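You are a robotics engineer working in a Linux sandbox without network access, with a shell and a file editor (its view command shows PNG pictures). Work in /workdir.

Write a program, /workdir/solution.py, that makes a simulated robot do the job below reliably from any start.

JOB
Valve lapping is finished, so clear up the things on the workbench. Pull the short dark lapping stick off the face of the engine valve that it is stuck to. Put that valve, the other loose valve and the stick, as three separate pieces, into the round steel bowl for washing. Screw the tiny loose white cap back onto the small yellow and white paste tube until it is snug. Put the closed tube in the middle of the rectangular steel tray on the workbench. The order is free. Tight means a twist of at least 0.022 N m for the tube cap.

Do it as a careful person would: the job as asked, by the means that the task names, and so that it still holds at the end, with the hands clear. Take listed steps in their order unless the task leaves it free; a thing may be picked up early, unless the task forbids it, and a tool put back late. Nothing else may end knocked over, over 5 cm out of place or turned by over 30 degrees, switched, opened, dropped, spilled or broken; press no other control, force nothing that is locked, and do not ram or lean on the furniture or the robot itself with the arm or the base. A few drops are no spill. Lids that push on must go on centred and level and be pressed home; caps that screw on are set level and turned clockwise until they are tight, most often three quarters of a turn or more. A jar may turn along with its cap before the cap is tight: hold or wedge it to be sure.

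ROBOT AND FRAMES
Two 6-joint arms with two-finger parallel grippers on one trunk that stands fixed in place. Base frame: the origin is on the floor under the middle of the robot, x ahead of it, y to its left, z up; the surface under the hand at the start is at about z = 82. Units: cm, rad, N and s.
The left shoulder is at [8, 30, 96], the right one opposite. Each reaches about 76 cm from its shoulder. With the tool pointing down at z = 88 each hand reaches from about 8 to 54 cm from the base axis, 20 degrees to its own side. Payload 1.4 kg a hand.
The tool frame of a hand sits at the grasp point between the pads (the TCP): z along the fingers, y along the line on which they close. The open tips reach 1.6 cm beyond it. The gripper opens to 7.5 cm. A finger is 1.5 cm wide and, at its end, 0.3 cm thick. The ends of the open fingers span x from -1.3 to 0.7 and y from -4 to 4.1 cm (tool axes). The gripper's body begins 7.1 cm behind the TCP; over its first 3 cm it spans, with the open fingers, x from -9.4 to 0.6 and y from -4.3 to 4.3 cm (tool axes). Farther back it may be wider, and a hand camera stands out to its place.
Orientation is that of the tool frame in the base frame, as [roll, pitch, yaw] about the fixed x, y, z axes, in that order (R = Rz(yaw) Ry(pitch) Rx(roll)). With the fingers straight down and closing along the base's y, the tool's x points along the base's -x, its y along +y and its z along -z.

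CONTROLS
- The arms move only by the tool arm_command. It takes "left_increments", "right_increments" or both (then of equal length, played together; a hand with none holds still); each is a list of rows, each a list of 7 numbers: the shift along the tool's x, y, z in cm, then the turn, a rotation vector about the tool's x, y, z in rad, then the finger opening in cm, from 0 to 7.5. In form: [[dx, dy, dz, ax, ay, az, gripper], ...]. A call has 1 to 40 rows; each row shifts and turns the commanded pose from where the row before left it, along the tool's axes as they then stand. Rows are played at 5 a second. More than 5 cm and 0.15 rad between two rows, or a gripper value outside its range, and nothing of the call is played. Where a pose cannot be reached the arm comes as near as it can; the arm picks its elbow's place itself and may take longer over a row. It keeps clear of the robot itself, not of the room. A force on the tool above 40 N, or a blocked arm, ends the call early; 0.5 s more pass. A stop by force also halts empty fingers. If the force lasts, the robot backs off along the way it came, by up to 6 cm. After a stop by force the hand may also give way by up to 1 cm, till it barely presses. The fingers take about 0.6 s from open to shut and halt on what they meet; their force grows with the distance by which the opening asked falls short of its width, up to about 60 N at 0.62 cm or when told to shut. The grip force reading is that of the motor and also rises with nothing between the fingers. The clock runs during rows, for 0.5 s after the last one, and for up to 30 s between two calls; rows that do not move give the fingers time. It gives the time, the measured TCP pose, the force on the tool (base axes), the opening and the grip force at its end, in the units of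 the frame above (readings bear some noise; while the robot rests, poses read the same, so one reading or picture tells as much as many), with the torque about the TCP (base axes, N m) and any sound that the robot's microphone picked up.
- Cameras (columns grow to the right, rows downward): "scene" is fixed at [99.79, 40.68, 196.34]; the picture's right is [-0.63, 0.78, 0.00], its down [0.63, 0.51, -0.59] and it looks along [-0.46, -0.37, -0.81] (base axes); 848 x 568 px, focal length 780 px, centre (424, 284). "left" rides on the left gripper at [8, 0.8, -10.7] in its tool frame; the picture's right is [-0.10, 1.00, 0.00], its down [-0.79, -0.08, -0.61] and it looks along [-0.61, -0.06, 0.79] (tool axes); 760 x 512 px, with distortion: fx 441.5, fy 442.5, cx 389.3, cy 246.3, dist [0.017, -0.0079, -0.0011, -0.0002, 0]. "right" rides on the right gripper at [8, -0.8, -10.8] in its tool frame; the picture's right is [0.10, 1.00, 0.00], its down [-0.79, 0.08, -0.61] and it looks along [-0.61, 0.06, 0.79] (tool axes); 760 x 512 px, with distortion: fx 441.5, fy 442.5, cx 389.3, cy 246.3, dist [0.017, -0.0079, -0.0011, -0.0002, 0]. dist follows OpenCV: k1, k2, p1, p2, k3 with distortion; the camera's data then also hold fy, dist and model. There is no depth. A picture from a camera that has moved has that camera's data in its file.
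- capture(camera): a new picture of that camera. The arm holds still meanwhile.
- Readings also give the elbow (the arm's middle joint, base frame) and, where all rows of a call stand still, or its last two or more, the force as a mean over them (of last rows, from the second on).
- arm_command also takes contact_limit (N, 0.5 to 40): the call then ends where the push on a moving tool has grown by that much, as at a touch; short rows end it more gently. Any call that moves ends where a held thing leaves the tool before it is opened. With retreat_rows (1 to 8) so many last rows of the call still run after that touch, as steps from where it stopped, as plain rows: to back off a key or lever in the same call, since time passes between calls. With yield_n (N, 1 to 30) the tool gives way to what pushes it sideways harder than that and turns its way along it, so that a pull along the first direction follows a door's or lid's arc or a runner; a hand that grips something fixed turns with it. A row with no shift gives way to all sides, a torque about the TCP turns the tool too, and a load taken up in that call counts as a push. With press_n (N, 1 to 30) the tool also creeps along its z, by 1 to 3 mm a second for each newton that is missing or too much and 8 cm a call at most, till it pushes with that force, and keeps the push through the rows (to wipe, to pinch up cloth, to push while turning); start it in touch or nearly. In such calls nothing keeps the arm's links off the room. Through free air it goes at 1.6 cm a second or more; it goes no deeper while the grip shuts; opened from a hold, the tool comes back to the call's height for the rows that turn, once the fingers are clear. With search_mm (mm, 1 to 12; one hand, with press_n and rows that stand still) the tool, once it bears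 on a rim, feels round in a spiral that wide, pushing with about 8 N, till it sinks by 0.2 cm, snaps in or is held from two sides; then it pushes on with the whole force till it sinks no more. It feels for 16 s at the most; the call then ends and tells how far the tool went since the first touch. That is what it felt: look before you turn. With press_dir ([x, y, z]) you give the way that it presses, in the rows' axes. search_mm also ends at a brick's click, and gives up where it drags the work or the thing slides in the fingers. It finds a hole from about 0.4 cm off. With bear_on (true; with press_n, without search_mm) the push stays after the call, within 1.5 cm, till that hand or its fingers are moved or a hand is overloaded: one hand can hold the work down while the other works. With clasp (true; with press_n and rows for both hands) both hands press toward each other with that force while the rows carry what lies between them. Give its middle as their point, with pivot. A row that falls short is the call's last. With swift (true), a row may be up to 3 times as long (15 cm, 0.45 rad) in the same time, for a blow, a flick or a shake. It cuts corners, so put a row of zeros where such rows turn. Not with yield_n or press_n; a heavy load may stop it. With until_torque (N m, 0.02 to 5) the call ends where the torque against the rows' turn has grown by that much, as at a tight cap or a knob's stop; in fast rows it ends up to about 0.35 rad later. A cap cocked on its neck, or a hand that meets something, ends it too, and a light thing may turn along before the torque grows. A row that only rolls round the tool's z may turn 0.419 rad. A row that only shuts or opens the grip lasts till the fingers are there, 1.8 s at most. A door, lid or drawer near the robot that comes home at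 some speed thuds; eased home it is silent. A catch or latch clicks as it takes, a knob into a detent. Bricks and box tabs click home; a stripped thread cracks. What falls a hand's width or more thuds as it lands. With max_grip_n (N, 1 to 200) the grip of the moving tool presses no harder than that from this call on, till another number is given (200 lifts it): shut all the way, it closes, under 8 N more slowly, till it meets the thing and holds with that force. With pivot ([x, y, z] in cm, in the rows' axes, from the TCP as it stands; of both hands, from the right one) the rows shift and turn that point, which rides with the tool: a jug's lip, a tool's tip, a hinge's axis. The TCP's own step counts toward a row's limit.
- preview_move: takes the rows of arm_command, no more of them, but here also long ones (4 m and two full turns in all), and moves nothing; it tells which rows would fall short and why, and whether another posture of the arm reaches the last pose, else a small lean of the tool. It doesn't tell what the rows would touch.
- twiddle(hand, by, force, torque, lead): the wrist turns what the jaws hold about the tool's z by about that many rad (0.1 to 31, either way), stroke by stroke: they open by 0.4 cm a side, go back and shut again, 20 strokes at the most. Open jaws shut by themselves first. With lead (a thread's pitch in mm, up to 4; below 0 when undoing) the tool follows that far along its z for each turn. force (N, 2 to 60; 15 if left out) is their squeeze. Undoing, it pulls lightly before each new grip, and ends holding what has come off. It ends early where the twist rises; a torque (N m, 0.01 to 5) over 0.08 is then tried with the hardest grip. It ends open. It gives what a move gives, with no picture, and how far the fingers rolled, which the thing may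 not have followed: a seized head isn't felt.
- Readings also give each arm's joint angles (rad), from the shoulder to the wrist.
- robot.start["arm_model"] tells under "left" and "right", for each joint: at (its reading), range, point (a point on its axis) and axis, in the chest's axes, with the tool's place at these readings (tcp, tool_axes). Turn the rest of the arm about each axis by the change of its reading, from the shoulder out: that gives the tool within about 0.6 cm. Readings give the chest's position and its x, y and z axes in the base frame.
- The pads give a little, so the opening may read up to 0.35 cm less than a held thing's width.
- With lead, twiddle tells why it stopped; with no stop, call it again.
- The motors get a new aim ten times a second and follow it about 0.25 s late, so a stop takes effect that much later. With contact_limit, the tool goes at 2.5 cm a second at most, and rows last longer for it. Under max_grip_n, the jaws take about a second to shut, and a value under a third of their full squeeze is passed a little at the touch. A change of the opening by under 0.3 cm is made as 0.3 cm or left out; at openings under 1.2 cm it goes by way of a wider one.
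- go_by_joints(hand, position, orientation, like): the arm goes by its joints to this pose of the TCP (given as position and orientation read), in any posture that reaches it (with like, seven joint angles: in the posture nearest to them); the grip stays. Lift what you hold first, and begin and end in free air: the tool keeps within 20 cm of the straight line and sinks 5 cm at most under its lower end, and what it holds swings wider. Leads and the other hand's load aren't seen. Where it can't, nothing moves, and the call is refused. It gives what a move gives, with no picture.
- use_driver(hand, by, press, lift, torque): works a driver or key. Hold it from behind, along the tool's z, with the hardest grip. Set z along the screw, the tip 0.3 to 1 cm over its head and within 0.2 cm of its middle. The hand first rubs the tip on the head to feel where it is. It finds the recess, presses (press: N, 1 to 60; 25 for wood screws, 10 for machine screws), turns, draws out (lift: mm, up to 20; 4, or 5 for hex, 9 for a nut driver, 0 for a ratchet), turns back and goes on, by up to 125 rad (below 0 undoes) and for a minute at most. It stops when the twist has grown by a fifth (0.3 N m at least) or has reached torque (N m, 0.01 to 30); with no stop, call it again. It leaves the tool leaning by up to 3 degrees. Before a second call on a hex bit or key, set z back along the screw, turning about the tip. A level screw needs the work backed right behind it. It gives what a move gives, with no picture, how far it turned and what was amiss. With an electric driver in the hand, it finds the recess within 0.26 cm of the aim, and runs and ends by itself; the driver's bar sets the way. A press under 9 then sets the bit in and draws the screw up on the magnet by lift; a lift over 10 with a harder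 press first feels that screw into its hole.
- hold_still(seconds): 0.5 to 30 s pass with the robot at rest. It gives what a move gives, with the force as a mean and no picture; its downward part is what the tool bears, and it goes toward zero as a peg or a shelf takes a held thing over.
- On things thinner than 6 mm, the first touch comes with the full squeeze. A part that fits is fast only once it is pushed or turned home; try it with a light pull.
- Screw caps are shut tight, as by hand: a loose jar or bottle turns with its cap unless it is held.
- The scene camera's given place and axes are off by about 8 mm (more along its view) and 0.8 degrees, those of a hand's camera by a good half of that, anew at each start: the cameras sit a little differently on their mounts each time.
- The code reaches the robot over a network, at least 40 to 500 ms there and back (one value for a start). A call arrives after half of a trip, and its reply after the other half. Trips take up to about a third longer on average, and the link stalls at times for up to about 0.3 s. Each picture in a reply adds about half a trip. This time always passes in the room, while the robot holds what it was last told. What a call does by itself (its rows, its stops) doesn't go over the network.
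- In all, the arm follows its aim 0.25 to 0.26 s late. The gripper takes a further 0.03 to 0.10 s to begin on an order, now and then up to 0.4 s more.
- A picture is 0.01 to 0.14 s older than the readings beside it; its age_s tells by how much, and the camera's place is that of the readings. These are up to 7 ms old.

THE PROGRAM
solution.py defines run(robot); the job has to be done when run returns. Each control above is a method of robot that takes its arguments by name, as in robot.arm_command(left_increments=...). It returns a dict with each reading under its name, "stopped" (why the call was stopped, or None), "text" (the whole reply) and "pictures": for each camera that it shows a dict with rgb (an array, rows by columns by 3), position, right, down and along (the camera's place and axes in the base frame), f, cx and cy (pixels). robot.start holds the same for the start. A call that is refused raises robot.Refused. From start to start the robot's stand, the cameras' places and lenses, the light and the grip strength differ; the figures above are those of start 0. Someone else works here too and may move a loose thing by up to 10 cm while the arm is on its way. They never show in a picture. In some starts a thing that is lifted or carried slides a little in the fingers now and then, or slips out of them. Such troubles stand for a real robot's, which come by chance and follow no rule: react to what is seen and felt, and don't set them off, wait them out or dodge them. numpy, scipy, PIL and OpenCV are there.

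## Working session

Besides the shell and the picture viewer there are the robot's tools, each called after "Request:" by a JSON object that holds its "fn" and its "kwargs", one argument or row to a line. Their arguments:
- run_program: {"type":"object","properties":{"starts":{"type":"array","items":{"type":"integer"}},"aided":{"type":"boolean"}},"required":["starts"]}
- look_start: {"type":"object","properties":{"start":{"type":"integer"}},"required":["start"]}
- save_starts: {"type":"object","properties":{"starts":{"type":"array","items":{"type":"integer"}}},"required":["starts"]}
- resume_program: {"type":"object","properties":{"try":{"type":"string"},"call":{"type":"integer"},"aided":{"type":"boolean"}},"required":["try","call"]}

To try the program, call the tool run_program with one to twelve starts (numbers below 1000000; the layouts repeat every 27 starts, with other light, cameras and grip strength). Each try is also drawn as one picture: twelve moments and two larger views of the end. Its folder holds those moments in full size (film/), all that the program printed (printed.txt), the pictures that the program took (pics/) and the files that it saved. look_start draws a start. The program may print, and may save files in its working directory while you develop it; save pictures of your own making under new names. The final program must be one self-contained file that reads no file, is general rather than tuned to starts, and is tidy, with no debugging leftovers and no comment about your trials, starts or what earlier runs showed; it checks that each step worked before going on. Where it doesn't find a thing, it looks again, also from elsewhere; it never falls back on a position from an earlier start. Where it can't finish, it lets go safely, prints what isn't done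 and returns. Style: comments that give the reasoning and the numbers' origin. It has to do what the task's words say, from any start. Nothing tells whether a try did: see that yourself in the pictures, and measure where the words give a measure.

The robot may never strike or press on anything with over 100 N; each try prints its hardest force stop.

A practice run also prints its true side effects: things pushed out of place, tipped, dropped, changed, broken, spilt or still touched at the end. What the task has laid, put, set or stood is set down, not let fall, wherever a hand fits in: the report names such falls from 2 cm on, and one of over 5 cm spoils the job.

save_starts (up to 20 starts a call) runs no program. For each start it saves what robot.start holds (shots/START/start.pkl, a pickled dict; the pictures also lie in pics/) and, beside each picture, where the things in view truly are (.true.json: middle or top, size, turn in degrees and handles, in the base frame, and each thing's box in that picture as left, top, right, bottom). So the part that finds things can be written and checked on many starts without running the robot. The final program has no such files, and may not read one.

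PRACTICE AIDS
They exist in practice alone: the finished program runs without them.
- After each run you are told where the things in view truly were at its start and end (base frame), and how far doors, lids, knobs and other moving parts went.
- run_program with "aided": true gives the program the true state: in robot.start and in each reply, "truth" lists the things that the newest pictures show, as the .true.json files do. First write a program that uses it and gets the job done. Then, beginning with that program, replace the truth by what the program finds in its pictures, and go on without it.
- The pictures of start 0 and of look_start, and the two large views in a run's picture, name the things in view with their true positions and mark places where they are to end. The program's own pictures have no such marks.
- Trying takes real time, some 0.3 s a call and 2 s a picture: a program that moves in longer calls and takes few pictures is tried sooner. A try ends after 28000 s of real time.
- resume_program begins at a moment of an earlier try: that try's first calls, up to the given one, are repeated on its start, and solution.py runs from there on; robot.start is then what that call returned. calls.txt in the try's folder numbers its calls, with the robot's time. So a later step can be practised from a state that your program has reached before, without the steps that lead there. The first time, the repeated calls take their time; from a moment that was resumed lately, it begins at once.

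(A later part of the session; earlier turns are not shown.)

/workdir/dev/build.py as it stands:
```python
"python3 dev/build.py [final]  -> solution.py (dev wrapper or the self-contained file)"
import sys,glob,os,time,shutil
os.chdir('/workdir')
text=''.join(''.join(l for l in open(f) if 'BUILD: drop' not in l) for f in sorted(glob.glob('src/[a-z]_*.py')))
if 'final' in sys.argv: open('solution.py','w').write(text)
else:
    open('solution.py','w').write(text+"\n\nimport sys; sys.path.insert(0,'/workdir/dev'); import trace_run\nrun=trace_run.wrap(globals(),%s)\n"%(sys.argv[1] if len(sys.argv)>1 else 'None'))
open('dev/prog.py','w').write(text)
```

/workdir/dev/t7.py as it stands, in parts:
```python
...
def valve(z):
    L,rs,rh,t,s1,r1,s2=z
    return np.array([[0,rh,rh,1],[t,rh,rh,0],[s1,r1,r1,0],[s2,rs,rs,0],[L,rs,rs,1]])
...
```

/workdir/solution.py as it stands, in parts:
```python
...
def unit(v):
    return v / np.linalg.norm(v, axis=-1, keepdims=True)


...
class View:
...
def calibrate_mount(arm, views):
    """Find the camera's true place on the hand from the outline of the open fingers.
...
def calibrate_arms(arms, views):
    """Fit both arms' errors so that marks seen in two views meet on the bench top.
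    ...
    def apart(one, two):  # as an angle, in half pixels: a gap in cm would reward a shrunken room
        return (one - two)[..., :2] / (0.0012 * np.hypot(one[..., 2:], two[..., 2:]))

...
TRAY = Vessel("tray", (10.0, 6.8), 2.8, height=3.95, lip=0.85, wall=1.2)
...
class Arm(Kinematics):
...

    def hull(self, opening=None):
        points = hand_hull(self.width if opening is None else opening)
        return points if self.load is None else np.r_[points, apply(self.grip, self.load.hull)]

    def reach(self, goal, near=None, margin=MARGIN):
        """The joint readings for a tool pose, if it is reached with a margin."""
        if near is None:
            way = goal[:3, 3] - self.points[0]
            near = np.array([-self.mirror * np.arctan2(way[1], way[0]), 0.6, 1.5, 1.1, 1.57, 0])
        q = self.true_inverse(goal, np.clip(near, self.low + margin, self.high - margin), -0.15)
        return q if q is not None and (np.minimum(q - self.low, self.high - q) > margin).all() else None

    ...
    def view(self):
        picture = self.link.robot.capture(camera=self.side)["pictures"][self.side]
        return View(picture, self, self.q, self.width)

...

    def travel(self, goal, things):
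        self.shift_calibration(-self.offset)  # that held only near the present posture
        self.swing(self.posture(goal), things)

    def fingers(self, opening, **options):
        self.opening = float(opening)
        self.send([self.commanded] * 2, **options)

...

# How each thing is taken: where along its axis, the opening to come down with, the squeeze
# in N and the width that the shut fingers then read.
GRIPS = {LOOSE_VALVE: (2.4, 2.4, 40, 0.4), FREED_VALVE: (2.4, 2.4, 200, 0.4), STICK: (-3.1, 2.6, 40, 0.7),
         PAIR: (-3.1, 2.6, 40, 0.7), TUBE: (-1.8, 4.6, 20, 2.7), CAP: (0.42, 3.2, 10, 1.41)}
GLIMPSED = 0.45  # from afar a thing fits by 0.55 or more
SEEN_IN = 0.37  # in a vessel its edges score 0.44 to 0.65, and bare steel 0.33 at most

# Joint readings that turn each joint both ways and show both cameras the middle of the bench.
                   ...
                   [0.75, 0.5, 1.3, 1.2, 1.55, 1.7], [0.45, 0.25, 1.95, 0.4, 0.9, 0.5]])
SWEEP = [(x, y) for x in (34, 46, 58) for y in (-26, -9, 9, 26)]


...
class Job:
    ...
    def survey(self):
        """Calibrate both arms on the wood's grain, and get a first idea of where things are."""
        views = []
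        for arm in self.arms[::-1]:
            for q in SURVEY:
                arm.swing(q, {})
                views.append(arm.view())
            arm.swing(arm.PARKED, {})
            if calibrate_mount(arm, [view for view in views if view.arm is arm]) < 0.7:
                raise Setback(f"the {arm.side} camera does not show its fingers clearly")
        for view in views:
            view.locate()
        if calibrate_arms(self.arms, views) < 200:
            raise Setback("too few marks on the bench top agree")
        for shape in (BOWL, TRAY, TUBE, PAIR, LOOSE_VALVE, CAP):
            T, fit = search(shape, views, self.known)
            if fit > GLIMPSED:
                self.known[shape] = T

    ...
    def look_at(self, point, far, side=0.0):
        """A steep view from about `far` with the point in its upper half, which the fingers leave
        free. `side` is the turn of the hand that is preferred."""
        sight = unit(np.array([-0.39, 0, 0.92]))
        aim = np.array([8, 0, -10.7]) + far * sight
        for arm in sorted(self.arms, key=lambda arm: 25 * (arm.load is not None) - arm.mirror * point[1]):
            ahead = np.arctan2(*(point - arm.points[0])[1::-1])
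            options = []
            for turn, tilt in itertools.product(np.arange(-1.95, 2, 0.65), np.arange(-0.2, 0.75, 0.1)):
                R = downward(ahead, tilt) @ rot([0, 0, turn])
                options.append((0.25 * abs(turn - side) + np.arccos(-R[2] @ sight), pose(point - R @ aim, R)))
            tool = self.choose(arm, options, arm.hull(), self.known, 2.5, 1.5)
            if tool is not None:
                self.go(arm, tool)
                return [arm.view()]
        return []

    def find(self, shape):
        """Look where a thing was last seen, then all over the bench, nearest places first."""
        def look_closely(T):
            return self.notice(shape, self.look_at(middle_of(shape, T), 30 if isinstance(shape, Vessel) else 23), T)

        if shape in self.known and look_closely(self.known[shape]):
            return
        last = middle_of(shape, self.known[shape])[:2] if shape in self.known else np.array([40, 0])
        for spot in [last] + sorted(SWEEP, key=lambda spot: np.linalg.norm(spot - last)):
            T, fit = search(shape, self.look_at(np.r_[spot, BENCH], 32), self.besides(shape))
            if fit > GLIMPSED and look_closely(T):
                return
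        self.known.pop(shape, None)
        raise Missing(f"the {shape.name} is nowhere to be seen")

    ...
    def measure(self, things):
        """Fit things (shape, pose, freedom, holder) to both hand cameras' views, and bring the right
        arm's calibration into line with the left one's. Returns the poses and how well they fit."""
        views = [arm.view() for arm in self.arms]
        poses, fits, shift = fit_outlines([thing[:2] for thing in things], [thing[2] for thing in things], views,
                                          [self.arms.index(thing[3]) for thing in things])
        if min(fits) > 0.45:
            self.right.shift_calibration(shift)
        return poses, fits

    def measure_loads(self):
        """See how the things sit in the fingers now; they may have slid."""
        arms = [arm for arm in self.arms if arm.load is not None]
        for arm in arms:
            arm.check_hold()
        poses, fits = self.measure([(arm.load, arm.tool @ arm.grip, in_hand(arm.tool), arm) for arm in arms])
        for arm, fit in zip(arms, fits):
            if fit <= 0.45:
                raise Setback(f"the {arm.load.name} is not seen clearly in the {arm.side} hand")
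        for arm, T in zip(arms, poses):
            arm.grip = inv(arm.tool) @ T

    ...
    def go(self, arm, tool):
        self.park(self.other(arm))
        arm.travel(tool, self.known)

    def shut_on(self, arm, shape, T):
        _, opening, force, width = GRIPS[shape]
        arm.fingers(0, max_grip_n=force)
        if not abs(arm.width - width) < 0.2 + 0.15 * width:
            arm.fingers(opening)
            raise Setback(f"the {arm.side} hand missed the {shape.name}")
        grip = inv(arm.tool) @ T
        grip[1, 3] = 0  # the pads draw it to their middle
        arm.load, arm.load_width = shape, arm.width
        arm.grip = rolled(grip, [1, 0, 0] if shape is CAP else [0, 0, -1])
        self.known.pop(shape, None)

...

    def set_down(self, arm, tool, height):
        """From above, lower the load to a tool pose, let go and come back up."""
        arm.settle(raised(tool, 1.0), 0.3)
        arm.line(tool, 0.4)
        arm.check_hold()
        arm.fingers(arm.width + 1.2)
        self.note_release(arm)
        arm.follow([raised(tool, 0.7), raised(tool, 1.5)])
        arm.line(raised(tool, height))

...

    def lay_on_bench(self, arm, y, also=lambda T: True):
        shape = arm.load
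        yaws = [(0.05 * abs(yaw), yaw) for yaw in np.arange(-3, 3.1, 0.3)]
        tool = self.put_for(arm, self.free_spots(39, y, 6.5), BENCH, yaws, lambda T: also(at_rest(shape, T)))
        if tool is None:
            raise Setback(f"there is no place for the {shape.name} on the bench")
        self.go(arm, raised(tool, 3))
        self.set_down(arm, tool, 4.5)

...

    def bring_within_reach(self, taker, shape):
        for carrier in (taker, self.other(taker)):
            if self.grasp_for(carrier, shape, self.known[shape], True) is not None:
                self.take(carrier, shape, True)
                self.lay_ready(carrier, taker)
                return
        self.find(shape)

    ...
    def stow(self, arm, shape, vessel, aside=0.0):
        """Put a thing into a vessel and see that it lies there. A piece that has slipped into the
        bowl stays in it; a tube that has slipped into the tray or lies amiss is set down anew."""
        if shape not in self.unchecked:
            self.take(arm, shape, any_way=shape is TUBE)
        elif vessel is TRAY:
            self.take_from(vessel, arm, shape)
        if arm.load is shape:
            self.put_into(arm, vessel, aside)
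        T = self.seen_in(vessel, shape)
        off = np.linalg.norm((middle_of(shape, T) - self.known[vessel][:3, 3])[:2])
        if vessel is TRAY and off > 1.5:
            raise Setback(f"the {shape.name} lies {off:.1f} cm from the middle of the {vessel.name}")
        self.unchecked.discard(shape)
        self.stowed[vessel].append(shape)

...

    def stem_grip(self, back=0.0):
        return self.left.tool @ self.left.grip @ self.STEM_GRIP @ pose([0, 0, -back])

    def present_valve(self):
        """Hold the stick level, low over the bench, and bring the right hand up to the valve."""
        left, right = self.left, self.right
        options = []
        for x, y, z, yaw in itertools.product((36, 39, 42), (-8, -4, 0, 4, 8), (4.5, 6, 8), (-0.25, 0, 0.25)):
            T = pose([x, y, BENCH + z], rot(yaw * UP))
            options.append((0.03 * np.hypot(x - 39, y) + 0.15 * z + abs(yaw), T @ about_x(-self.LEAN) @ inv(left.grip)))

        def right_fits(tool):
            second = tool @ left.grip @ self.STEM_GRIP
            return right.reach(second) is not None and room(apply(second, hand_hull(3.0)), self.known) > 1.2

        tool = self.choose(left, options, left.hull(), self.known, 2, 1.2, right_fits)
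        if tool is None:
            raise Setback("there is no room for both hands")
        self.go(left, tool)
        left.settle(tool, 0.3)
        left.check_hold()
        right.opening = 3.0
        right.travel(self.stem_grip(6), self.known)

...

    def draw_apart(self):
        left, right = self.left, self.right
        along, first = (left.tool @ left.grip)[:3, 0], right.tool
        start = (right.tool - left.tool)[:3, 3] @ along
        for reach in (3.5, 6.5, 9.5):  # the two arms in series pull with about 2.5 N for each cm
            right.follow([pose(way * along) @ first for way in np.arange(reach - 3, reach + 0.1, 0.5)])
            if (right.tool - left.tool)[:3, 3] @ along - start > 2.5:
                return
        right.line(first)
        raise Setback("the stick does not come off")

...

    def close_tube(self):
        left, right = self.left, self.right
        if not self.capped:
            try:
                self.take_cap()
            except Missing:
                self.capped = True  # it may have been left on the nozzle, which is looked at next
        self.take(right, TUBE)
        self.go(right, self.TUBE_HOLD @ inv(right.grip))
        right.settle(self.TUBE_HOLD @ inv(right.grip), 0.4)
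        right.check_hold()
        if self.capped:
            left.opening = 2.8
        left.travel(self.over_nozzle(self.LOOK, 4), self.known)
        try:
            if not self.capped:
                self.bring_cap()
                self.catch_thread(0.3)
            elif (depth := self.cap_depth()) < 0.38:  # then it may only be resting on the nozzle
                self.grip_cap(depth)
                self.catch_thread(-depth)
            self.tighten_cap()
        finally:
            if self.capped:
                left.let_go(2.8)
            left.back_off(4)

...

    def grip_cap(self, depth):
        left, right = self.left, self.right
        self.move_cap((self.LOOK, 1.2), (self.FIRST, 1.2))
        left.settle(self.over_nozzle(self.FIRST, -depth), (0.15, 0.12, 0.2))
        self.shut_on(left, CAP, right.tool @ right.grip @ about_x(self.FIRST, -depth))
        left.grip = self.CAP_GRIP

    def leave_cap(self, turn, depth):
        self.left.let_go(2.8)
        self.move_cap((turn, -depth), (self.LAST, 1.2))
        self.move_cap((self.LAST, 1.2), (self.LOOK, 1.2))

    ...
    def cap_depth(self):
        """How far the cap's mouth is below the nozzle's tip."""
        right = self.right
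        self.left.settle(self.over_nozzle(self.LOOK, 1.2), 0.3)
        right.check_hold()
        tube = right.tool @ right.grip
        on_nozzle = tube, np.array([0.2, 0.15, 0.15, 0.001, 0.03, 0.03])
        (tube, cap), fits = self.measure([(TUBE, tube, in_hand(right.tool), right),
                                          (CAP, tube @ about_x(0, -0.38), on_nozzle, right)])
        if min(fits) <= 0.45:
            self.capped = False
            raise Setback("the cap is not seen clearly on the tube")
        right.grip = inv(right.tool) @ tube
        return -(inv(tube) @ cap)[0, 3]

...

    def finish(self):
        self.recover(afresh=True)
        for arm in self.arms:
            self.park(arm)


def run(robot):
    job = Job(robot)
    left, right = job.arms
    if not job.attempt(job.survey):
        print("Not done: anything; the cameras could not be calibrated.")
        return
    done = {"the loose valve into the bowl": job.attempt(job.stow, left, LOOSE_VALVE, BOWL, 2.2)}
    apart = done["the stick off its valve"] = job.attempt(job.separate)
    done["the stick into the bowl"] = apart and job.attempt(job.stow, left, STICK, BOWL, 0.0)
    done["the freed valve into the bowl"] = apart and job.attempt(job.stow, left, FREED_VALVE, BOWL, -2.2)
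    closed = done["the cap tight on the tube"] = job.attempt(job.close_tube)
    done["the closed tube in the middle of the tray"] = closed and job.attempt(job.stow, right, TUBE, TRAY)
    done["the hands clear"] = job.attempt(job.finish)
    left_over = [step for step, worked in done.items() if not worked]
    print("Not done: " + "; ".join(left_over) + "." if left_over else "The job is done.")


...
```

View /workdir/dev/o.png

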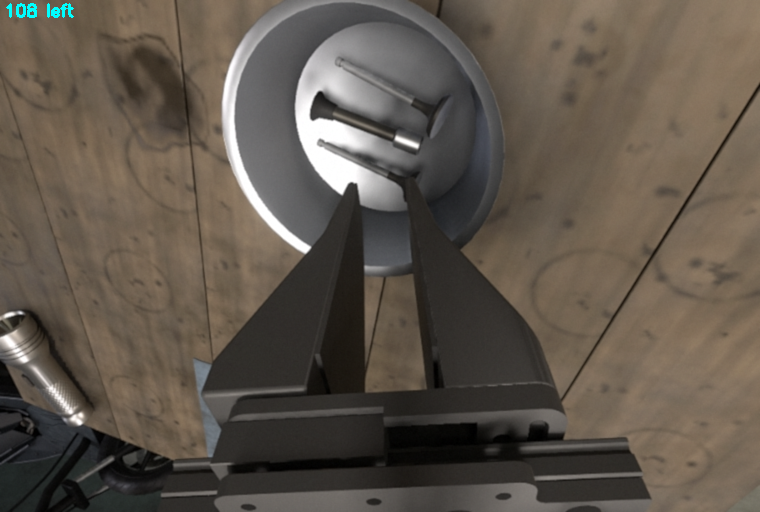

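```bash
cd /workdir; grep -h "calibrate_mount" runs/0{28,29,30,31,32}_*/log.txt | awk '{print $5}' | sort -n | sed -n '1,3p;$p' | tr '\n' ' '; echo; grep -h "calibrate_arms" runs/0{28,29,30,31,32}_*/log.txt | awk '{print $5}' | sort -n | sed -n '1,3p;$p' | tr '\n' ' '; echo; grep -ho "[a-z]* in [a-z]* \[[^|]*fit [0-9.]*" runs/0{24,28,29,30,31,32}_*/log.txt | awk '{print $NF, $1}' | sort -n | head -12 | tr '\n' ';'; echo; grep -h "outlined" -A1 runs/03[12]_*/log.txt | grep -vc "fingers\|outlined\|--"; python3 - <<'EOF'
import ast,re
src=open('/workdir/dev/prog.py').read(); t=ast.parse(src)
names=[n.name for n in ast.walk(t) if isinstance(n,(ast.FunctionDef,ast.ClassDef))]+[x.id for n in ast.walk(t) if isinstance(n,ast.Assign) for x in ast.walk(n) if isinstance(x,ast.Name) and isinstance(x.ctx,ast.Store)]+[x.attr for x in ast.walk(t) if isinstance(x,ast.Attribute) and isinstance(x.ctx,ast.Store)]
print('used once:',[n for n in set(names) if len(re.findall(r'\b'+n+r'\b',src))<2])
for f in ast.walk(t):
    if isinstance(f,ast.FunctionDef):
        st={x.id for x in ast.walk(f) if isinstance(x,ast.Name) and isinstance(x.ctx,ast.Store)}|{a.arg for a in f.args.args}
        ld={x.id for x in ast.walk(f) if isinstance(x,ast.Name) and isinstance(x.ctx,ast.Load)}
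        u=st-ld-{'_','self'}
        if u: print(f.name,u)
print(len(src.splitlines()))
EOF
```

```text
0.95 0.96 0.96 1.00 
1769 1797 1988 2836 
0.39 cap;0.56 stick;0.56 stick;0.56 stick;0.58 stick;0.58 tube;0.59 stick;0.59 stick;0.59 stick;0.60 stick;0.60 stick;0.60 stick;
0
used once: ['run']
outline {'eye'}
1717
```

```bash
cd /workdir; cat > /tmp/e3.py <<'EOF'
import sys; sys.path.insert(0,'/workdir/dev'); from ed import *
sub(D,'''# How each thing is taken: where along its axis, the opening to come down with, the squeeze
# in N and the width that the shut fingers then read.
''','''# How each thing is taken: where along its axis, the opening to come down with, the squeeze
# in N and the width that the shut fingers then read. Tube and cap give, so they are held gently;
# the freed valve's thin stem has to bear the pull of the suction cup, so it gets the full squeeze.
''')
sub(D,'''GLIMPSED = 0.45  # from afar a thing fits by 0.55 or more
SEEN_IN = 0.37  # in a vessel its edges score 0.44 to 0.65, and bare steel 0.33 at most
''','''
# The least fits at which a thing counts as seen; they lie below what it scores in hand pictures.
GLIMPSED = 0.45  # from afar it fits by 0.55 or more
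SEEN_HELD = 0.45  # between the fingers by 0.56 or more
SEEN_IN = 0.37  # in a vessel its edges score 0.43 to 0.65, and bare steel 0.35 at most
''')
sub(D,'''SWEEP = [(x, y) for x in (34, 46, 58) for y in (-26, -9, 9, 26)]
''','''# Points to look at, a picture's free part apart, that cover all that the hands reach.
SWEEP = [(x, y) for x in (34, 46, 58) for y in (-26, -9, 9, 26)]
''')
sub(D,'else np.array([40, 0])','else np.mean(SWEEP, axis=0)')
sub(D,'if min(fits) > 0.45:','if min(fits) > SEEN_HELD:')
sub(D,'if fit <= 0.45:','if fit <= SEEN_HELD:')
sub(D,'if min(fits) <= 0.45:','if min(fits) <= SEEN_HELD:')
sub(D,'''            if calibrate_mount(arm, [view for view in views if view.arm is arm]) < 0.7:
''','''            if calibrate_mount(arm, [view for view in views if view.arm is arm]) < 0.7:  # a true fit gives 0.95
''')
sub(D,'''        if calibrate_arms(self.arms, views) < 200:
''','''        if calibrate_arms(self.arms, views) < 200:  # a tenth of what the wood offers
''')
sub(D,'''        sight = unit(np.array([-0.39, 0, 0.92]))
''','''        sight = unit(np.array([-0.39, 0, 0.92]))  # in the tool frame, 15 degrees over the camera's axis
''')
sub(D,'''        if vessel is TRAY and off > 1.5:
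''','''        if vessel is TRAY and off > 1.5:  # about half the tube's width
''')
sub(D,'''    done = {"the loose valve''','''    # The pieces go 2.2 cm apart, so that they lie side by side on the bowl's floor.
    done = {"the loose valve''')
sub(D,'''    def set_down(self, arm, tool, height):
        """From above, lower the load to a tool pose, let go and come back up."""''','''    def set_down(self, arm, tool, height):
        """From above, lower the load to a tool pose, let go and come back up.

        The fingers open just 0.6 cm a side, so that they push no neighbour away."""''')
sub(D,'''        """Hold the stick level, low over the bench, and bring the right hand up to the valve."""''','''        """Hold the stick level where both hands have room, and bring the right hand up to the valve.
        The lowest such place is preferred, in case a piece falls as the cup lets go."""''')
sub(D,'''    def draw_apart(self):
''','''    def draw_apart(self):
        """Pull ever harder along the stick, until the hands have truly moved 2.5 cm apart."""
''')
sub(D,'''    def close_tube(self):
''','''    def close_tube(self):
        """The right hand holds the tube against the twist while the left one screws the cap on."""
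''')
sub(D,'''    def grip_cap(self, depth):
''','''    def grip_cap(self, depth):
        """Take hold of the cap on the nozzle, at the start of a stroke."""
''')
sub(D,'''    def leave_cap(self, turn, depth):
''','''    def leave_cap(self, turn, depth):
        """Let go of the cap on the nozzle, and lift the fingers off it before they turn back."""
''')
sub(D,'''    def shut_on(self, arm, shape, T):
''','''    def shut_on(self, arm, shape, T):
        """Shut the fingers on a thing at T; their width tells whether they have it."""
''')
sub(D,'''    def bring_within_reach(self, taker, shape):
''','''    def bring_within_reach(self, taker, shape):
        """Have either hand lay a thing anew that the taker cannot get the right hold on."""
''')
sub(D,'''    def lay_on_bench(self, arm, y, also=lambda T: True):
''','''    def lay_on_bench(self, arm, y, also=lambda T: True):
        """Set the load down on a free spot near y, in a resting pose that `also` accepts."""
''')
sub(D,'''    def finish(self):
''','''    def finish(self):
        """Set down whatever is still held, and take both hands out of the way."""
''')
sub(D,'''    def stem_grip(self, back=0.0):
''','''    def stem_grip(self, back=0.0):
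        """The right tool's pose on the stem of the valve that the left hand presents, or `back` short of it."""
''')
sub(C,'''    def hull(self, opening=None):
''','''    def hull(self, opening=None):
        """Points on the outside of the hand and its load, in the tool frame."""
''')
sub(C,'''    def travel(self, goal, things):
''','''    def travel(self, goal, things):
        """Go to a far tool pose, over the things."""
''')
sub(C,'''    def fingers(self, opening, **options):
''','''    def fingers(self, opening, **options):
        """Open or shut; the second row that stands still gives the fingers time."""
''')
EOF
python3 /tmp/e3.py; awk 'length>120 {print FILENAME": "FNR": "length}' src/*.py; python3 -c "
import numpy as np
s=np.array([-0.39,0,.92]);s/=np.linalg.norm(s);a=np.array([-.61,0,.79]);a/=np.linalg.norm(a);print(np.degrees(np.arccos(s@a)))"; python3 dev/build.py final; python3 -c "
import ast;ast.parse(open('/workdir/solution.py').read())"; grep -n -i -E "open\(|import |trial|earlier run|start [0-9]|debug|BUILD|truth|pickle" solution.py; grep -n -B3 -A1 "^# -----" solution.py | head -40
```

```text
14.700872009001795
14:import itertools
16:import cv2
17:import numpy as np
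18:from scipy.optimize import least_squares
19:from scipy.spatial.transform import Rotation
22-UP = np.array([0.0, 0.0, 1.0])
23-
24-
25:# ---------------------------------------------------------------- geometry (cm, rad)
26-
--
69-    return pose(picture["position"], axes(picture["right"], picture["down"], picture["along"]))
70-
71-
72:# ---------------------------------------------------------------- the arms' kinematics
73-
--
141-        return None if q is None else q - self.errors[:6]
142-
143-
144:# ---------------------------------------------------------------- pictures
145-
--
281-    return x, [(np.abs(m) < 1) & (mark[2] > 0.3) for m, mark in zip(misses(x), marks)]
282-
283-
284:# ---------------------------------------------------------------- calibration
285-
--
396-    return int((np.linalg.norm(gap, axis=1) < 2).sum())
397-
398-
399:# ---------------------------------------------------------------- the things
400-
--
543-TRAY = Vessel("tray", (10.0, 6.8), 2.8, height=3.95, lip=0.85, wall=1.2)
544-
545-
546:# ---------------------------------------------------------------- finding things
547-
--
823-    return T, score
824-
825-
826:# ---------------------------------------------------------------- moving the arms
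```

```bash
cd /workdir; cp solution.py dev/solution_033_final.py; cp -r src dev/src_033; python3 -c "print([s%27%5 for s in range(540,550)])"
```

```text
[0, 1, 2, 3, 4, 0, 1, 2, 3, 4]
```

Request:
{"fn": "run_program", "kwargs": {
  "starts": [540,541,542,543,544,545,546,547,548,549]
}}

```text
start 540: the program ran to its end; ended at 532 s after 223 calls; force stops 0; side effects: none; picture: runs/033_start540/film.png
truly, at the start (base frame, cm): intake valve middle [46.9, 5.4, 83.5], turned -90.0 degrees; steel wash bowl middle [58.0, 18.0, 85.0], turned -90.0 degrees; exhaust valve middle [42.9, 15.2, 82.6], turned 148.0 degrees; lapping stick middle [40.9, 8.2, 82.9], turned -90.0 degrees; valve paste tube middle [40.0, -16.1, 82.9], turned 90.0 degrees; small steel tray middle [56.0, -22.0, 84.0], turned -90.0 degrees; wire brush middle [37.4, -48.6, 82.8], turned -90.0 degrees; paint brush middle [60.0, -48.0, 82.7], turned -70.0 degrees; tube cap middle [40.0, 0.0, 82.4], turned -90.0 degrees; cotton rag middle [62.8, 57.6, 82.1], its own corners [[52.0, 68.3, 82.2], [52.1, 46.7, 82.2], [73.9, 46.8, 82.1], [73.5, 68.8, 82.2]], 98% lying open
truly, at the end (base frame, cm): intake valve middle [57.8, 15.7, 83.1], turned -102.0 degrees; steel wash bowl middle [58.0, 18.0, 85.0], turned -90.0 degrees; exhaust valve middle [58.4, 20.1, 83.0], turned -119.0 degrees; lapping stick middle [59.0, 17.9, 83.2], turned -100.0 degrees; valve paste tube middle [56.3, -22.6, 83.1], turned -88.0 degrees; small steel tray middle [56.0, -22.0, 84.0], turned -90.0 degrees; wire brush middle [37.4, -48.6, 82.8], turned -90.0 degrees; tube cap middle [56.7, -19.6, 83.2], turned 152.0 degrees; right workbench drawer middle [44.7, -31.8, 67.0], slid to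 0.0 (shut 0.0, open 32.0); paint brush middle [60.0, -48.0, 82.7], turned -70.0 degrees
truly, parts that move: left workbench drawer slides from 0 (shut) to 320 (open) mm: 0 at the start, 0 to 0 on the way, 0 at the end; right workbench drawer slides from 0 (shut) to 320 (open) mm: 0 at the start, 0 to 0 on the way, 0 at the end
The job is done.

start 541: the program ran to its end; ended at 489 s after 225 calls; force stops 0; side effects: wash bowl was pushed out of place; picture: runs/033_start541/film.png
truly, at the start (base frame, cm): intake valve middle [51.9, 5.4, 83.5], turned -90.0 degrees; steel wash bowl middle [63.0, 18.0, 85.0], turned -90.0 degrees; exhaust valve middle [47.9, 15.2, 82.6], turned 148.0 degrees; lapping stick middle [45.9, 8.2, 82.9], turned -90.0 degrees; valve paste tube middle [45.0, -16.1, 82.9], turned 90.0 degrees; small steel tray middle [61.0, -22.0, 84.0], turned -90.0 degrees; wire brush middle [42.4, -48.6, 82.8], turned -90.0 degrees; tube cap middle [45.0, 0.0, 82.4], turned -90.0 degrees; paint brush middle [65.0, -48.0, 82.7], turned -70.0 degrees; cotton rag middle [67.8, 57.6, 82.1], its own corners [[57.0, 68.3, 82.2], [57.1, 46.7, 82.2], [78.9, 46.8, 82.1], [78.5, 68.8, 82.2]], 98% lying open
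truly, at the end (base frame, cm): intake valve middle [55.3, 12.0, 83.1], turned -139.0 degrees; steel wash bowl middle [56.9, 14.0, 85.0], turned -129.0 degrees; exhaust valve middle [57.3, 15.4, 83.1], turned -147.0 degrees; lapping stick middle [55.8, 13.7, 83.1], turned 33.0 degrees; valve paste tube middle [45.0, -16.1, 82.9], turned 90.0 degrees; small steel tray middle [61.0, -22.0, 84.0], turned -90.0 degrees; wire brush middle [42.4, -48.6, 82.8], turned -90.0 degrees; left workbench drawer middle [49.7, 26.7, 67.0], slid to 0.0 (shut 0.0, open 32.0); right workbench drawer middle [49.7, -31.8, 67.0], slid to 0.0 (shut 0.0, open 32.0); tube cap middle [53.7, -3.2, 82.4], turned -101.0 degrees; paint brush middle [65.0, -48.0, 82.7], turned -70.0 degrees
truly, parts that move: left workbench drawer slides from 0 (shut) to 320 (open) mm: 0 at the start, 0 to 0 on the way, 0 at the end; right workbench drawer slides from 0 (shut) to 320 (open) mm: 0 at the start, 0 to 0 on the way, 0 at the end
Setback: the left hand missed the cap.
Setback: the left hand missed the cap.
Setback: the left hand missed the cap.
Setback: the left hand missed the cap.
Setback: the left hand missed the cap.
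Not done: the cap tight on the tube; the closed tube in the middle of the tray.

start 542: the program ran to its end; ended at 581 s after 231 calls; force stops 0; side effects: none; picture: runs/033_start542/film.png
truly, at the start (base frame, cm): intake valve middle [51.9, 15.4, 83.5], turned -90.0 degrees; steel wash bowl middle [63.0, 28.0, 85.0], turned -90.0 degrees; exhaust valve middle [47.9, 25.2, 82.6], turned 148.0 degrees; lapping stick middle [45.9, 18.2, 82.9], turned -90.0 degrees; valve paste tube middle [45.0, -6.1, 82.9], turned 90.0 degrees; small steel tray middle [61.0, -12.0, 84.0], turned -90.0 degrees; wire brush middle [42.4, -38.6, 82.8], turned -90.0 degrees; tube cap middle [45.0, 10.0, 82.4], turned -90.0 degrees; paint brush middle [65.0, -38.0, 82.7], turned -70.0 degrees
truly, at the end (base frame, cm): intake valve middle [63.3, 25.6, 83.1], turned -80.0 degrees; steel wash bowl middle [63.0, 27.8, 85.0], turned -90.0 degrees; exhaust valve middle [63.2, 30.2, 83.0], turned 61.0 degrees; lapping stick middle [63.4, 27.9, 83.2], turned -6.0 degrees; valve paste tube middle [61.5, -12.6, 83.1], turned -59.0 degrees; small steel tray middle [61.0, -12.0, 84.0], turned -90.0 degrees; wire brush middle [42.4, -38.6, 82.8], turned -90.0 degrees; right workbench drawer middle [49.7, -21.8, 67.0], slid to 0.0 (shut 0.0, open 32.0); left workbench drawer middle [49.7, 36.7, 67.0], slid to 0.0 (shut 0.0, open 32.0); tube cap middle [60.5, -9.8, 83.2], turned 42.0 degrees; paint brush middle [65.0, -38.0, 82.7], turned -70.0 degrees
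truly, parts that move: left workbench drawer slides from 0 (shut) to 320 (open) mm: 0 at the start, 0 to 0 on the way, 0 at the end; right workbench drawer slides from 0 (shut) to 320 (open) mm: 0 at the start, 0 to 0 on the way, 0 at the end
Setback: the left arm stopped (stopped in row 4 (left hand): the held thing left the tool; the commanded pose is now the measured one).
The job is done.

start 543: the program ran to its end; ended at 522 s after 222 calls; force stops 0; side effects: none; picture: runs/033_start543/film.png
truly, at the start (base frame, cm): intake valve middle [46.9, 10.4, 83.5], turned -90.0 degrees; steel wash bowl middle [58.0, 23.0, 85.0], turned -90.0 degrees; exhaust valve middle [42.9, 20.2, 82.6], turned 148.0 degrees; lapping stick middle [40.9, 13.2, 82.9], turned -90.0 degrees; valve paste tube middle [40.0, -11.1, 82.9], turned 90.0 degrees; small steel tray middle [56.0, -17.0, 84.0], turned -90.0 degrees; wire brush middle [37.4, -43.6, 82.8], turned -90.0 degrees; paint brush middle [60.0, -43.0, 82.7], turned -70.0 degrees; tube cap middle [40.0, 5.0, 82.4], turned -90.0 degrees; cotton rag middle [62.8, 62.6, 82.1], its own corners [[52.0, 73.3, 82.2], [52.1, 51.7, 82.2], [73.9, 51.8, 82.1], [73.5, 73.8, 82.2]], 98% lying open
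truly, at the end (base frame, cm): intake valve middle [57.8, 20.8, 83.1], turned -96.0 degrees; steel wash bowl middle [58.0, 23.0, 85.0], turned -90.0 degrees; exhaust valve middle [58.8, 25.1, 83.1], turned 38.0 degrees; lapping stick middle [58.4, 22.9, 83.1], turned -89.0 degrees; valve paste tube middle [56.9, -17.0, 83.1], turned 25.0 degrees; small steel tray middle [56.0, -17.0, 84.0], turned -90.0 degrees; wire brush middle [37.4, -43.6, 82.8], turned -90.0 degrees; tube cap middle [54.0, -17.8, 83.2], turned -125.0 degrees; right workbench drawer middle [44.7, -26.8, 67.0], slid to 0.0 (shut 0.0, open 32.0); paint brush middle [60.0, -43.0, 82.7], turned -70.0 degrees
truly, parts that move: left workbench drawer slides from 0 (shut) to 320 (open) mm: 0 at the start, 0 to 0 on the way, 0 at the end; right workbench drawer slides from 0 (shut) to 320 (open) mm: 0 at the start, 0 to 0 on the way, 0 at the end
Setback: the right arm stopped (stopped in row 21 (right hand): the held thing left the tool; the commanded pose is now the measured one).
The job is done.

start 544: the program ran to its end; ended at 501 s after 216 calls; force stops 0; side effects: none; picture: runs/033_start544/film.png
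truly, at the start (base frame, cm): intake valve middle [51.9, 10.4, 83.5], turned -90.0 degrees; steel wash bowl middle [63.0, 23.0, 85.0], turned -90.0 degrees; exhaust valve middle [47.9, 20.2, 82.6], turned 148.0 degrees; lapping stick middle [45.9, 13.2, 82.9], turned -90.0 degrees; valve paste tube middle [45.0, -11.1, 82.9], turned 90.0 degrees; small steel tray middle [61.0, -17.0, 84.0], turned -90.0 degrees; wire brush middle [42.4, -43.6, 82.8], turned -90.0 degrees; tube cap middle [45.0, 5.0, 82.4], turned -90.0 degrees; paint brush middle [65.0, -43.0, 82.7], turned -70.0 degrees; cotton rag middle [67.8, 62.6, 82.1], its own corners [[57.0, 73.3, 82.2], [57.1, 51.7, 82.2], [78.9, 51.8, 82.1], [78.5, 73.8, 82.2]], 98% lying open
truly, at the end (base frame, cm): intake valve middle [63.3, 20.8, 83.1], turned -93.0 degrees; steel wash bowl middle [63.0, 23.0, 85.0], turned -90.0 degrees; exhaust valve middle [64.1, 25.2, 83.1], turned 41.0 degrees; lapping stick middle [63.3, 22.9, 83.2], turned 25.0 degrees; valve paste tube middle [61.5, -16.7, 83.1], turned 107.0 degrees; small steel tray middle [61.0, -17.0, 84.0], turned -90.0 degrees; wire brush middle [42.4, -43.6, 82.8], turned -90.0 degrees; tube cap middle [61.8, -19.7, 83.2], turned 4.0 degrees; right workbench drawer middle [49.7, -26.8, 67.0], slid to 0.0 (shut 0.0, open 32.0); left workbench drawer middle [49.7, 31.7, 67.0], slid to 0.0 (shut 0.0, open 32.0); paint brush middle [65.0, -43.0, 82.7], turned -70.0 degrees
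truly, parts that move: left workbench drawer slides from 0 (shut) to 320 (open) mm: 0 at the start, 0 to 0 on the way, 0 at the end; right workbench drawer slides from 0 (shut) to 320 (open) mm: 0 at the start, 0 to 0 on the way, 0 at the end
The job is done.

start 545: the program ran to its end; ended at 489 s after 206 calls; force stops 0; side effects: none; picture: runs/033_start545/film.png
truly, at the start (base frame, cm): intake valve middle [46.9, 5.4, 83.5], turned -90.0 degrees; steel wash bowl middle [58.0, 18.0, 85.0], turned -90.0 degrees; exhaust valve middle [42.9, 15.2, 82.6], turned 148.0 degrees; lapping stick middle [40.9, 8.2, 82.9], turned -90.0 degrees; valve paste tube middle [40.0, -16.1, 82.9], turned 90.0 degrees; small steel tray middle [56.0, -22.0, 84.0], turned -90.0 degrees; wire brush middle [37.4, -48.6, 82.8], turned -90.0 degrees; paint brush middle [60.0, -48.0, 82.7], turned -70.0 degrees; tube cap middle [40.0, 0.0, 82.4], turned -90.0 degrees; cotton rag middle [62.8, 57.6, 82.1], its own corners [[52.0, 68.3, 82.2], [52.1, 46.7, 82.2], [73.9, 46.8, 82.1], [73.5, 68.8, 82.2]], 98% lying open
truly, at the end (base frame, cm): intake valve middle [57.8, 15.7, 83.3], turned -113.0 degrees; steel wash bowl middle [58.0, 18.0, 85.0], turned -90.0 degrees; exhaust valve middle [58.3, 20.1, 83.0], turned -119.0 degrees; lapping stick middle [58.1, 18.1, 83.1], turned -102.0 degrees; valve paste tube middle [56.1, -21.7, 83.1], turned 121.0 degrees; small steel tray middle [56.0, -22.0, 84.0], turned -90.0 degrees; wire brush middle [37.4, -48.6, 82.8], turned -90.0 degrees; tube cap middle [57.2, -24.5, 83.2], turned -1.0 degrees; right workbench drawer middle [44.7, -31.8, 67.0], slid to 0.0 (shut 0.0, open 32.0); paint brush middle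 [60.0, -48.0, 82.7], turned -70.0 degrees
truly, parts that move: left workbench drawer slides from 0 (shut) to 320 (open) mm: 0 at the start, 0 to 0 on the way, 0 at the end; right workbench drawer slides from 0 (shut) to 320 (open) mm: 0 at the start, 0 to 0 on the way, 0 at the end
The job is done.

start 546: the program ran to its end; ended at 519 s after 218 calls; force stops 0; side effects: none; picture: runs/033_start546/film.png
truly, at the start (base frame, cm): intake valve middle [51.9, 5.4, 83.5], turned -90.0 degrees; steel wash bowl middle [63.0, 18.0, 85.0], turned -90.0 degrees; exhaust valve middle [47.9, 15.2, 82.6], turned 148.0 degrees; lapping stick middle [45.9, 8.2, 82.9], turned -90.0 degrees; valve paste tube middle [45.0, -16.1, 82.9], turned 90.0 degrees; small steel tray middle [61.0, -22.0, 84.0], turned -90.0 degrees; wire brush middle [42.4, -48.6, 82.8], turned -90.0 degrees; tube cap middle [45.0, 0.0, 82.4], turned -90.0 degrees; paint brush middle [65.0, -48.0, 82.7], turned -70.0 degrees; cotton rag middle [67.8, 57.6, 82.1], its own corners [[57.0, 68.3, 82.2], [57.1, 46.7, 82.2], [78.9, 46.8, 82.1], [78.5, 68.8, 82.2]], 98% lying open
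truly, at the end (base frame, cm): intake valve middle [62.9, 15.8, 83.2], turned -86.0 degrees; steel wash bowl middle [63.0, 18.0, 85.0], turned -90.0 degrees; exhaust valve middle [62.8, 20.1, 83.1], turned -112.0 degrees; lapping stick middle [63.7, 17.6, 83.2], turned 62.0 degrees; valve paste tube middle [60.8, -21.8, 83.1], turned 124.0 degrees; small steel tray middle [61.0, -22.0, 84.0], turned -90.0 degrees; wire brush middle [42.4, -48.6, 82.8], turned -90.0 degrees; tube cap middle [62.0, -24.5, 83.2], turned -156.0 degrees; right workbench drawer middle [49.7, -31.8, 67.0], slid to 0.0 (shut 0.0, open 32.0); left workbench drawer middle [49.7, 26.7, 67.0], slid to 0.0 (shut 0.0, open 32.0); paint brush middle [65.0, -48.0, 82.7], turned -70.0 degrees
truly, parts that move: left workbench drawer slides from 0 (shut) to 320 (open) mm: 0 at the start, 0 to 0 on the way, 0 at the end; right workbench drawer slides from 0 (shut) to 320 (open) mm: 0 at the start, 0 to 0 on the way, 0 at the end
The job is done.

start 547: the program ran to its end; ended at 479 s after 216 calls; force stops 0; side effects: none; picture: runs/033_start547/film.png
truly, at the start (base frame, cm): intake valve middle [51.9, 15.4, 83.5], turned -90.0 degrees; steel wash bowl middle [63.0, 28.0, 85.0], turned -90.0 degrees; exhaust valve middle [47.9, 25.2, 82.6], turned 148.0 degrees; lapping stick middle [45.9, 18.2, 82.9], turned -90.0 degrees; valve paste tube middle [45.0, -6.1, 82.9], turned 90.0 degrees; small steel tray middle [61.0, -12.0, 84.0], turned -90.0 degrees; wire brush middle [42.4, -38.6, 82.8], turned -90.0 degrees; tube cap middle [45.0, 10.0, 82.4], turned -90.0 degrees; left workbench drawer middle [49.7, 36.7, 67.0], slid to 0.0 (shut 0.0, open 32.0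); paint brush middle [65.0, -38.0, 82.7], turned -70.0 degrees
truly, at the end (base frame, cm): intake valve middle [63.1, 26.1, 83.1], turned -89.0 degrees; steel wash bowl middle [63.0, 28.0, 85.0], turned -90.0 degrees; exhaust valve middle [63.4, 30.0, 83.0], turned -82.0 degrees; lapping stick middle [63.4, 28.4, 83.2], turned -91.0 degrees; valve paste tube middle [61.6, -12.4, 83.1], turned -59.0 degrees; small steel tray middle [61.0, -12.0, 84.0], turned -90.0 degrees; wire brush middle [42.4, -38.6, 82.8], turned -90.0 degrees; right workbench drawer middle [49.7, -21.8, 67.0], slid to 0.0 (shut 0.0, open 32.0); left workbench drawer middle [49.7, 36.7, 67.0], slid to 0.0 (shut 0.0, open 32.0); paint brush middle [65.0, -38.0, 82.7], turned -70.0 degrees; tube cap middle [60.6, -9.6, 83.2], turned 37.0 degrees
truly, parts that move: left workbench drawer slides from 0 (shut) to 320 (open) mm: 0 at the start, 0 to 0 on the way, 0 at the end; right workbench drawer slides from 0 (shut) to 320 (open) mm: 0 at the start, 0 to 0 on the way, 0 at the end
The job is done.

start 548: the program ran to its end; ended at 480 s after 210 calls; force stops 0; side effects: none; picture: runs/033_start548/film.png
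truly, at the start (base frame, cm): intake valve middle [46.9, 10.4, 83.5], turned -90.0 degrees; steel wash bowl middle [58.0, 23.0, 85.0], turned -90.0 degrees; exhaust valve middle [42.9, 20.2, 82.6], turned 148.0 degrees; lapping stick middle [40.9, 13.2, 82.9], turned -90.0 degrees; valve paste tube middle [40.0, -11.1, 82.9], turned 90.0 degrees; small steel tray middle [56.0, -17.0, 84.0], turned -90.0 degrees; wire brush middle [37.4, -43.6, 82.8], turned -90.0 degrees; paint brush middle [60.0, -43.0, 82.7], turned -70.0 degrees; tube cap middle [40.0, 5.0, 82.4], turned -90.0 degrees; cotton rag middle [62.8, 62.6, 82.1], its own corners [[52.0, 73.3, 82.2], [52.1, 51.7, 82.2], [73.9, 51.8, 82.1], [73.5, 73.8, 82.2]], 98% lying open
truly, at the end (base frame, cm): intake valve middle [58.4, 21.1, 83.2], turned -99.0 degrees; steel wash bowl middle [58.0, 23.0, 85.0], turned -90.0 degrees; exhaust valve middle [58.5, 24.8, 83.0], turned -63.0 degrees; lapping stick middle [58.2, 23.0, 83.2], turned -88.0 degrees; valve paste tube middle [56.0, -16.3, 83.1], turned 129.0 degrees; small steel tray middle [56.0, -17.0, 84.0], turned -90.0 degrees; wire brush middle [37.4, -43.6, 82.8], turned -90.0 degrees; tube cap middle [57.4, -18.9, 83.2], turned -42.0 degrees; right workbench drawer middle [44.7, -26.8, 67.0], slid to 0.0 (shut 0.0, open 32.0); paint brush middle [60.0, -43.0, 82.7], turned -70.0 degrees
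truly, parts that move: left workbench drawer slides from 0 (shut) to 320 (open) mm: 0 at the start, 0 to 0 on the way, 0 at the end; right workbench drawer slides from 0 (shut) to 320 (open) mm: 0 at the start, 0 to 0 on the way, 0 at the end
The job is done.

start 549: the program ran to its end; ended at 483 s after 210 calls; force stops 0; side effects: none; picture: runs/033_start549/film.png
truly, at the start (base frame, cm): intake valve middle [51.9, 10.4, 83.5], turned -90.0 degrees; steel wash bowl middle [63.0, 23.0, 85.0], turned -90.0 degrees; exhaust valve middle [47.9, 20.2, 82.6], turned 148.0 degrees; lapping stick middle [45.9, 13.2, 82.9], turned -90.0 degrees; valve paste tube middle [45.0, -11.1, 82.9], turned 90.0 degrees; small steel tray middle [61.0, -17.0, 84.0], turned -90.0 degrees; wire brush middle [42.4, -43.6, 82.8], turned -90.0 degrees; tube cap middle [45.0, 5.0, 82.4], turned -90.0 degrees; paint brush middle [65.0, -43.0, 82.7], turned -70.0 degrees; cotton rag middle [67.8, 62.6, 82.1], its own corners [[57.0, 73.3, 82.2], [57.1, 51.7, 82.2], [78.9, 51.8, 82.1], [78.5, 73.8, 82.2]], 98% lying open
truly, at the end (base frame, cm): intake valve middle [63.0, 21.0, 83.1], turned -90.0 degrees; steel wash bowl middle [63.0, 23.2, 85.0], turned -90.0 degrees; exhaust valve middle [63.9, 25.2, 83.1], turned 9.0 degrees; lapping stick middle [63.9, 23.0, 83.2], turned -91.0 degrees; valve paste tube middle [61.5, -17.4, 83.1], turned -61.0 degrees; small steel tray middle [61.0, -17.0, 84.0], turned -90.0 degrees; wire brush middle [42.4, -43.6, 82.8], turned -90.0 degrees; left workbench drawer middle [49.7, 31.7, 67.0], slid to 0.0 (shut 0.0, open 32.0); tube cap middle [60.5, -14.6, 83.2], turned -179.0 degrees; right workbench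 drawer middle [49.7, -26.8, 67.0], slid to 0.0 (shut 0.0, open 32.0); paint brush middle [65.0, -43.0, 82.7], turned -70.0 degrees
truly, parts that move: left workbench drawer slides from 0 (shut) to 320 (open) mm: 0 at the start, 0 to 0 on the way, 0 at the end; right workbench drawer slides from 0 (shut) to 320 (open) mm: 0 at the start, 0 to 0 on the way, 0 at the end
The job is done.
```

View /workdir/runs/033_start541/film.png

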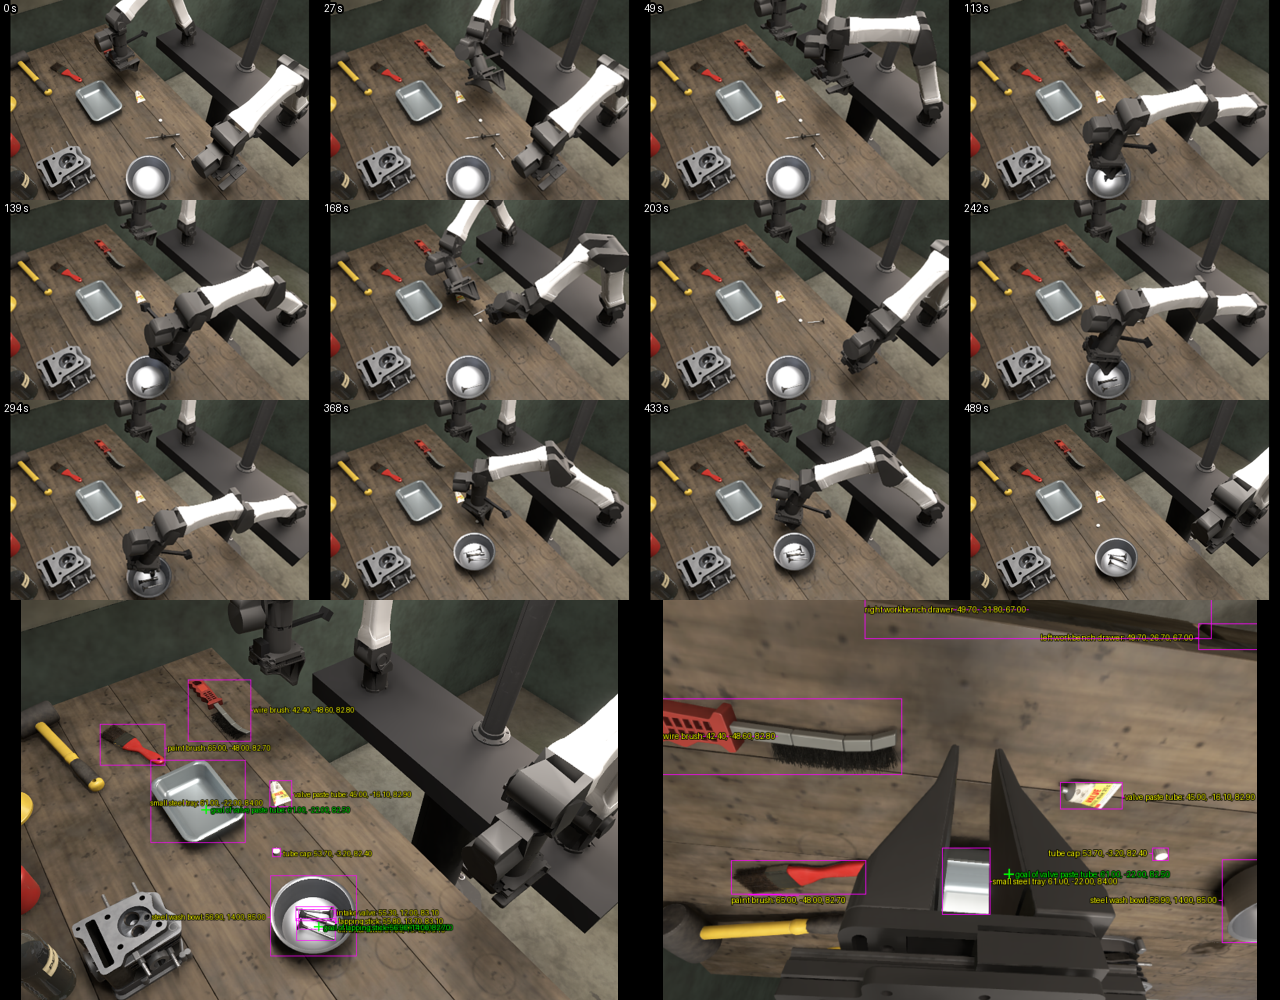

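```bash
cd /workdir; ls runs/033_start541 runs/033_start541/pics | head -20; ls runs/033_start541/pics | wc -l; sed -n '105,150p' runs/033_start541/calls.txt | cut -c1-160
```

```text
runs/033_start541:
calls.txt
film
film.png
pics
printed.txt
solution.py

runs/033_start541/pics:
000_left.json
000_left.png
000_right.json
000_right.png
000_scene.json
000_scene.png
002_right.json
002_right.png
005_right.json
005_right.png
007_right.json
124
105 261.4 s capture
106 264.8 s arm_command
107 265.0 s capture
108 268.6 s arm_command
109 270.4 s arm_command
110 270.6 s capture
111 272.6 s arm_command
112 274.2 s arm_command
113 278.4 s arm_command
114 278.9 s capture
115 281.8 s arm_command
116 282.1 s capture
117 285.1 s arm_command
118 285.4 s capture
119 288.1 s arm_command
120 288.3 s capture
121 291.1 s arm_command
122 292.1 s arm_command
123 293.1 s arm_command
124 294.2 s arm_command
125 295.3 s arm_command
126 296.3 s arm_command
127 297.3 s arm_command
128 298.6 s arm_command
129 300.3 s arm_command
130 302.2 s arm_command
131 303.4 s arm_command
132 305.9 s arm_command
133 313.1 s arm_command
134 313.4 s capture
135 329.8 s arm_command
136 330.7 s arm_command
137 331.0 s capture
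138 334.8 s arm_command
139 335.1 s capture
140 338.7 s arm_command
141 339.0 s capture
142 342.3 s arm_command
143 342.6 s capture
144 346.7 s arm_command
145 346.9 s capture
146 349.5 s arm_command
147 351.1 s arm_command
148 352.6 s arm_command
149 353.9 s arm_command
150 355.3 s arm_command
```

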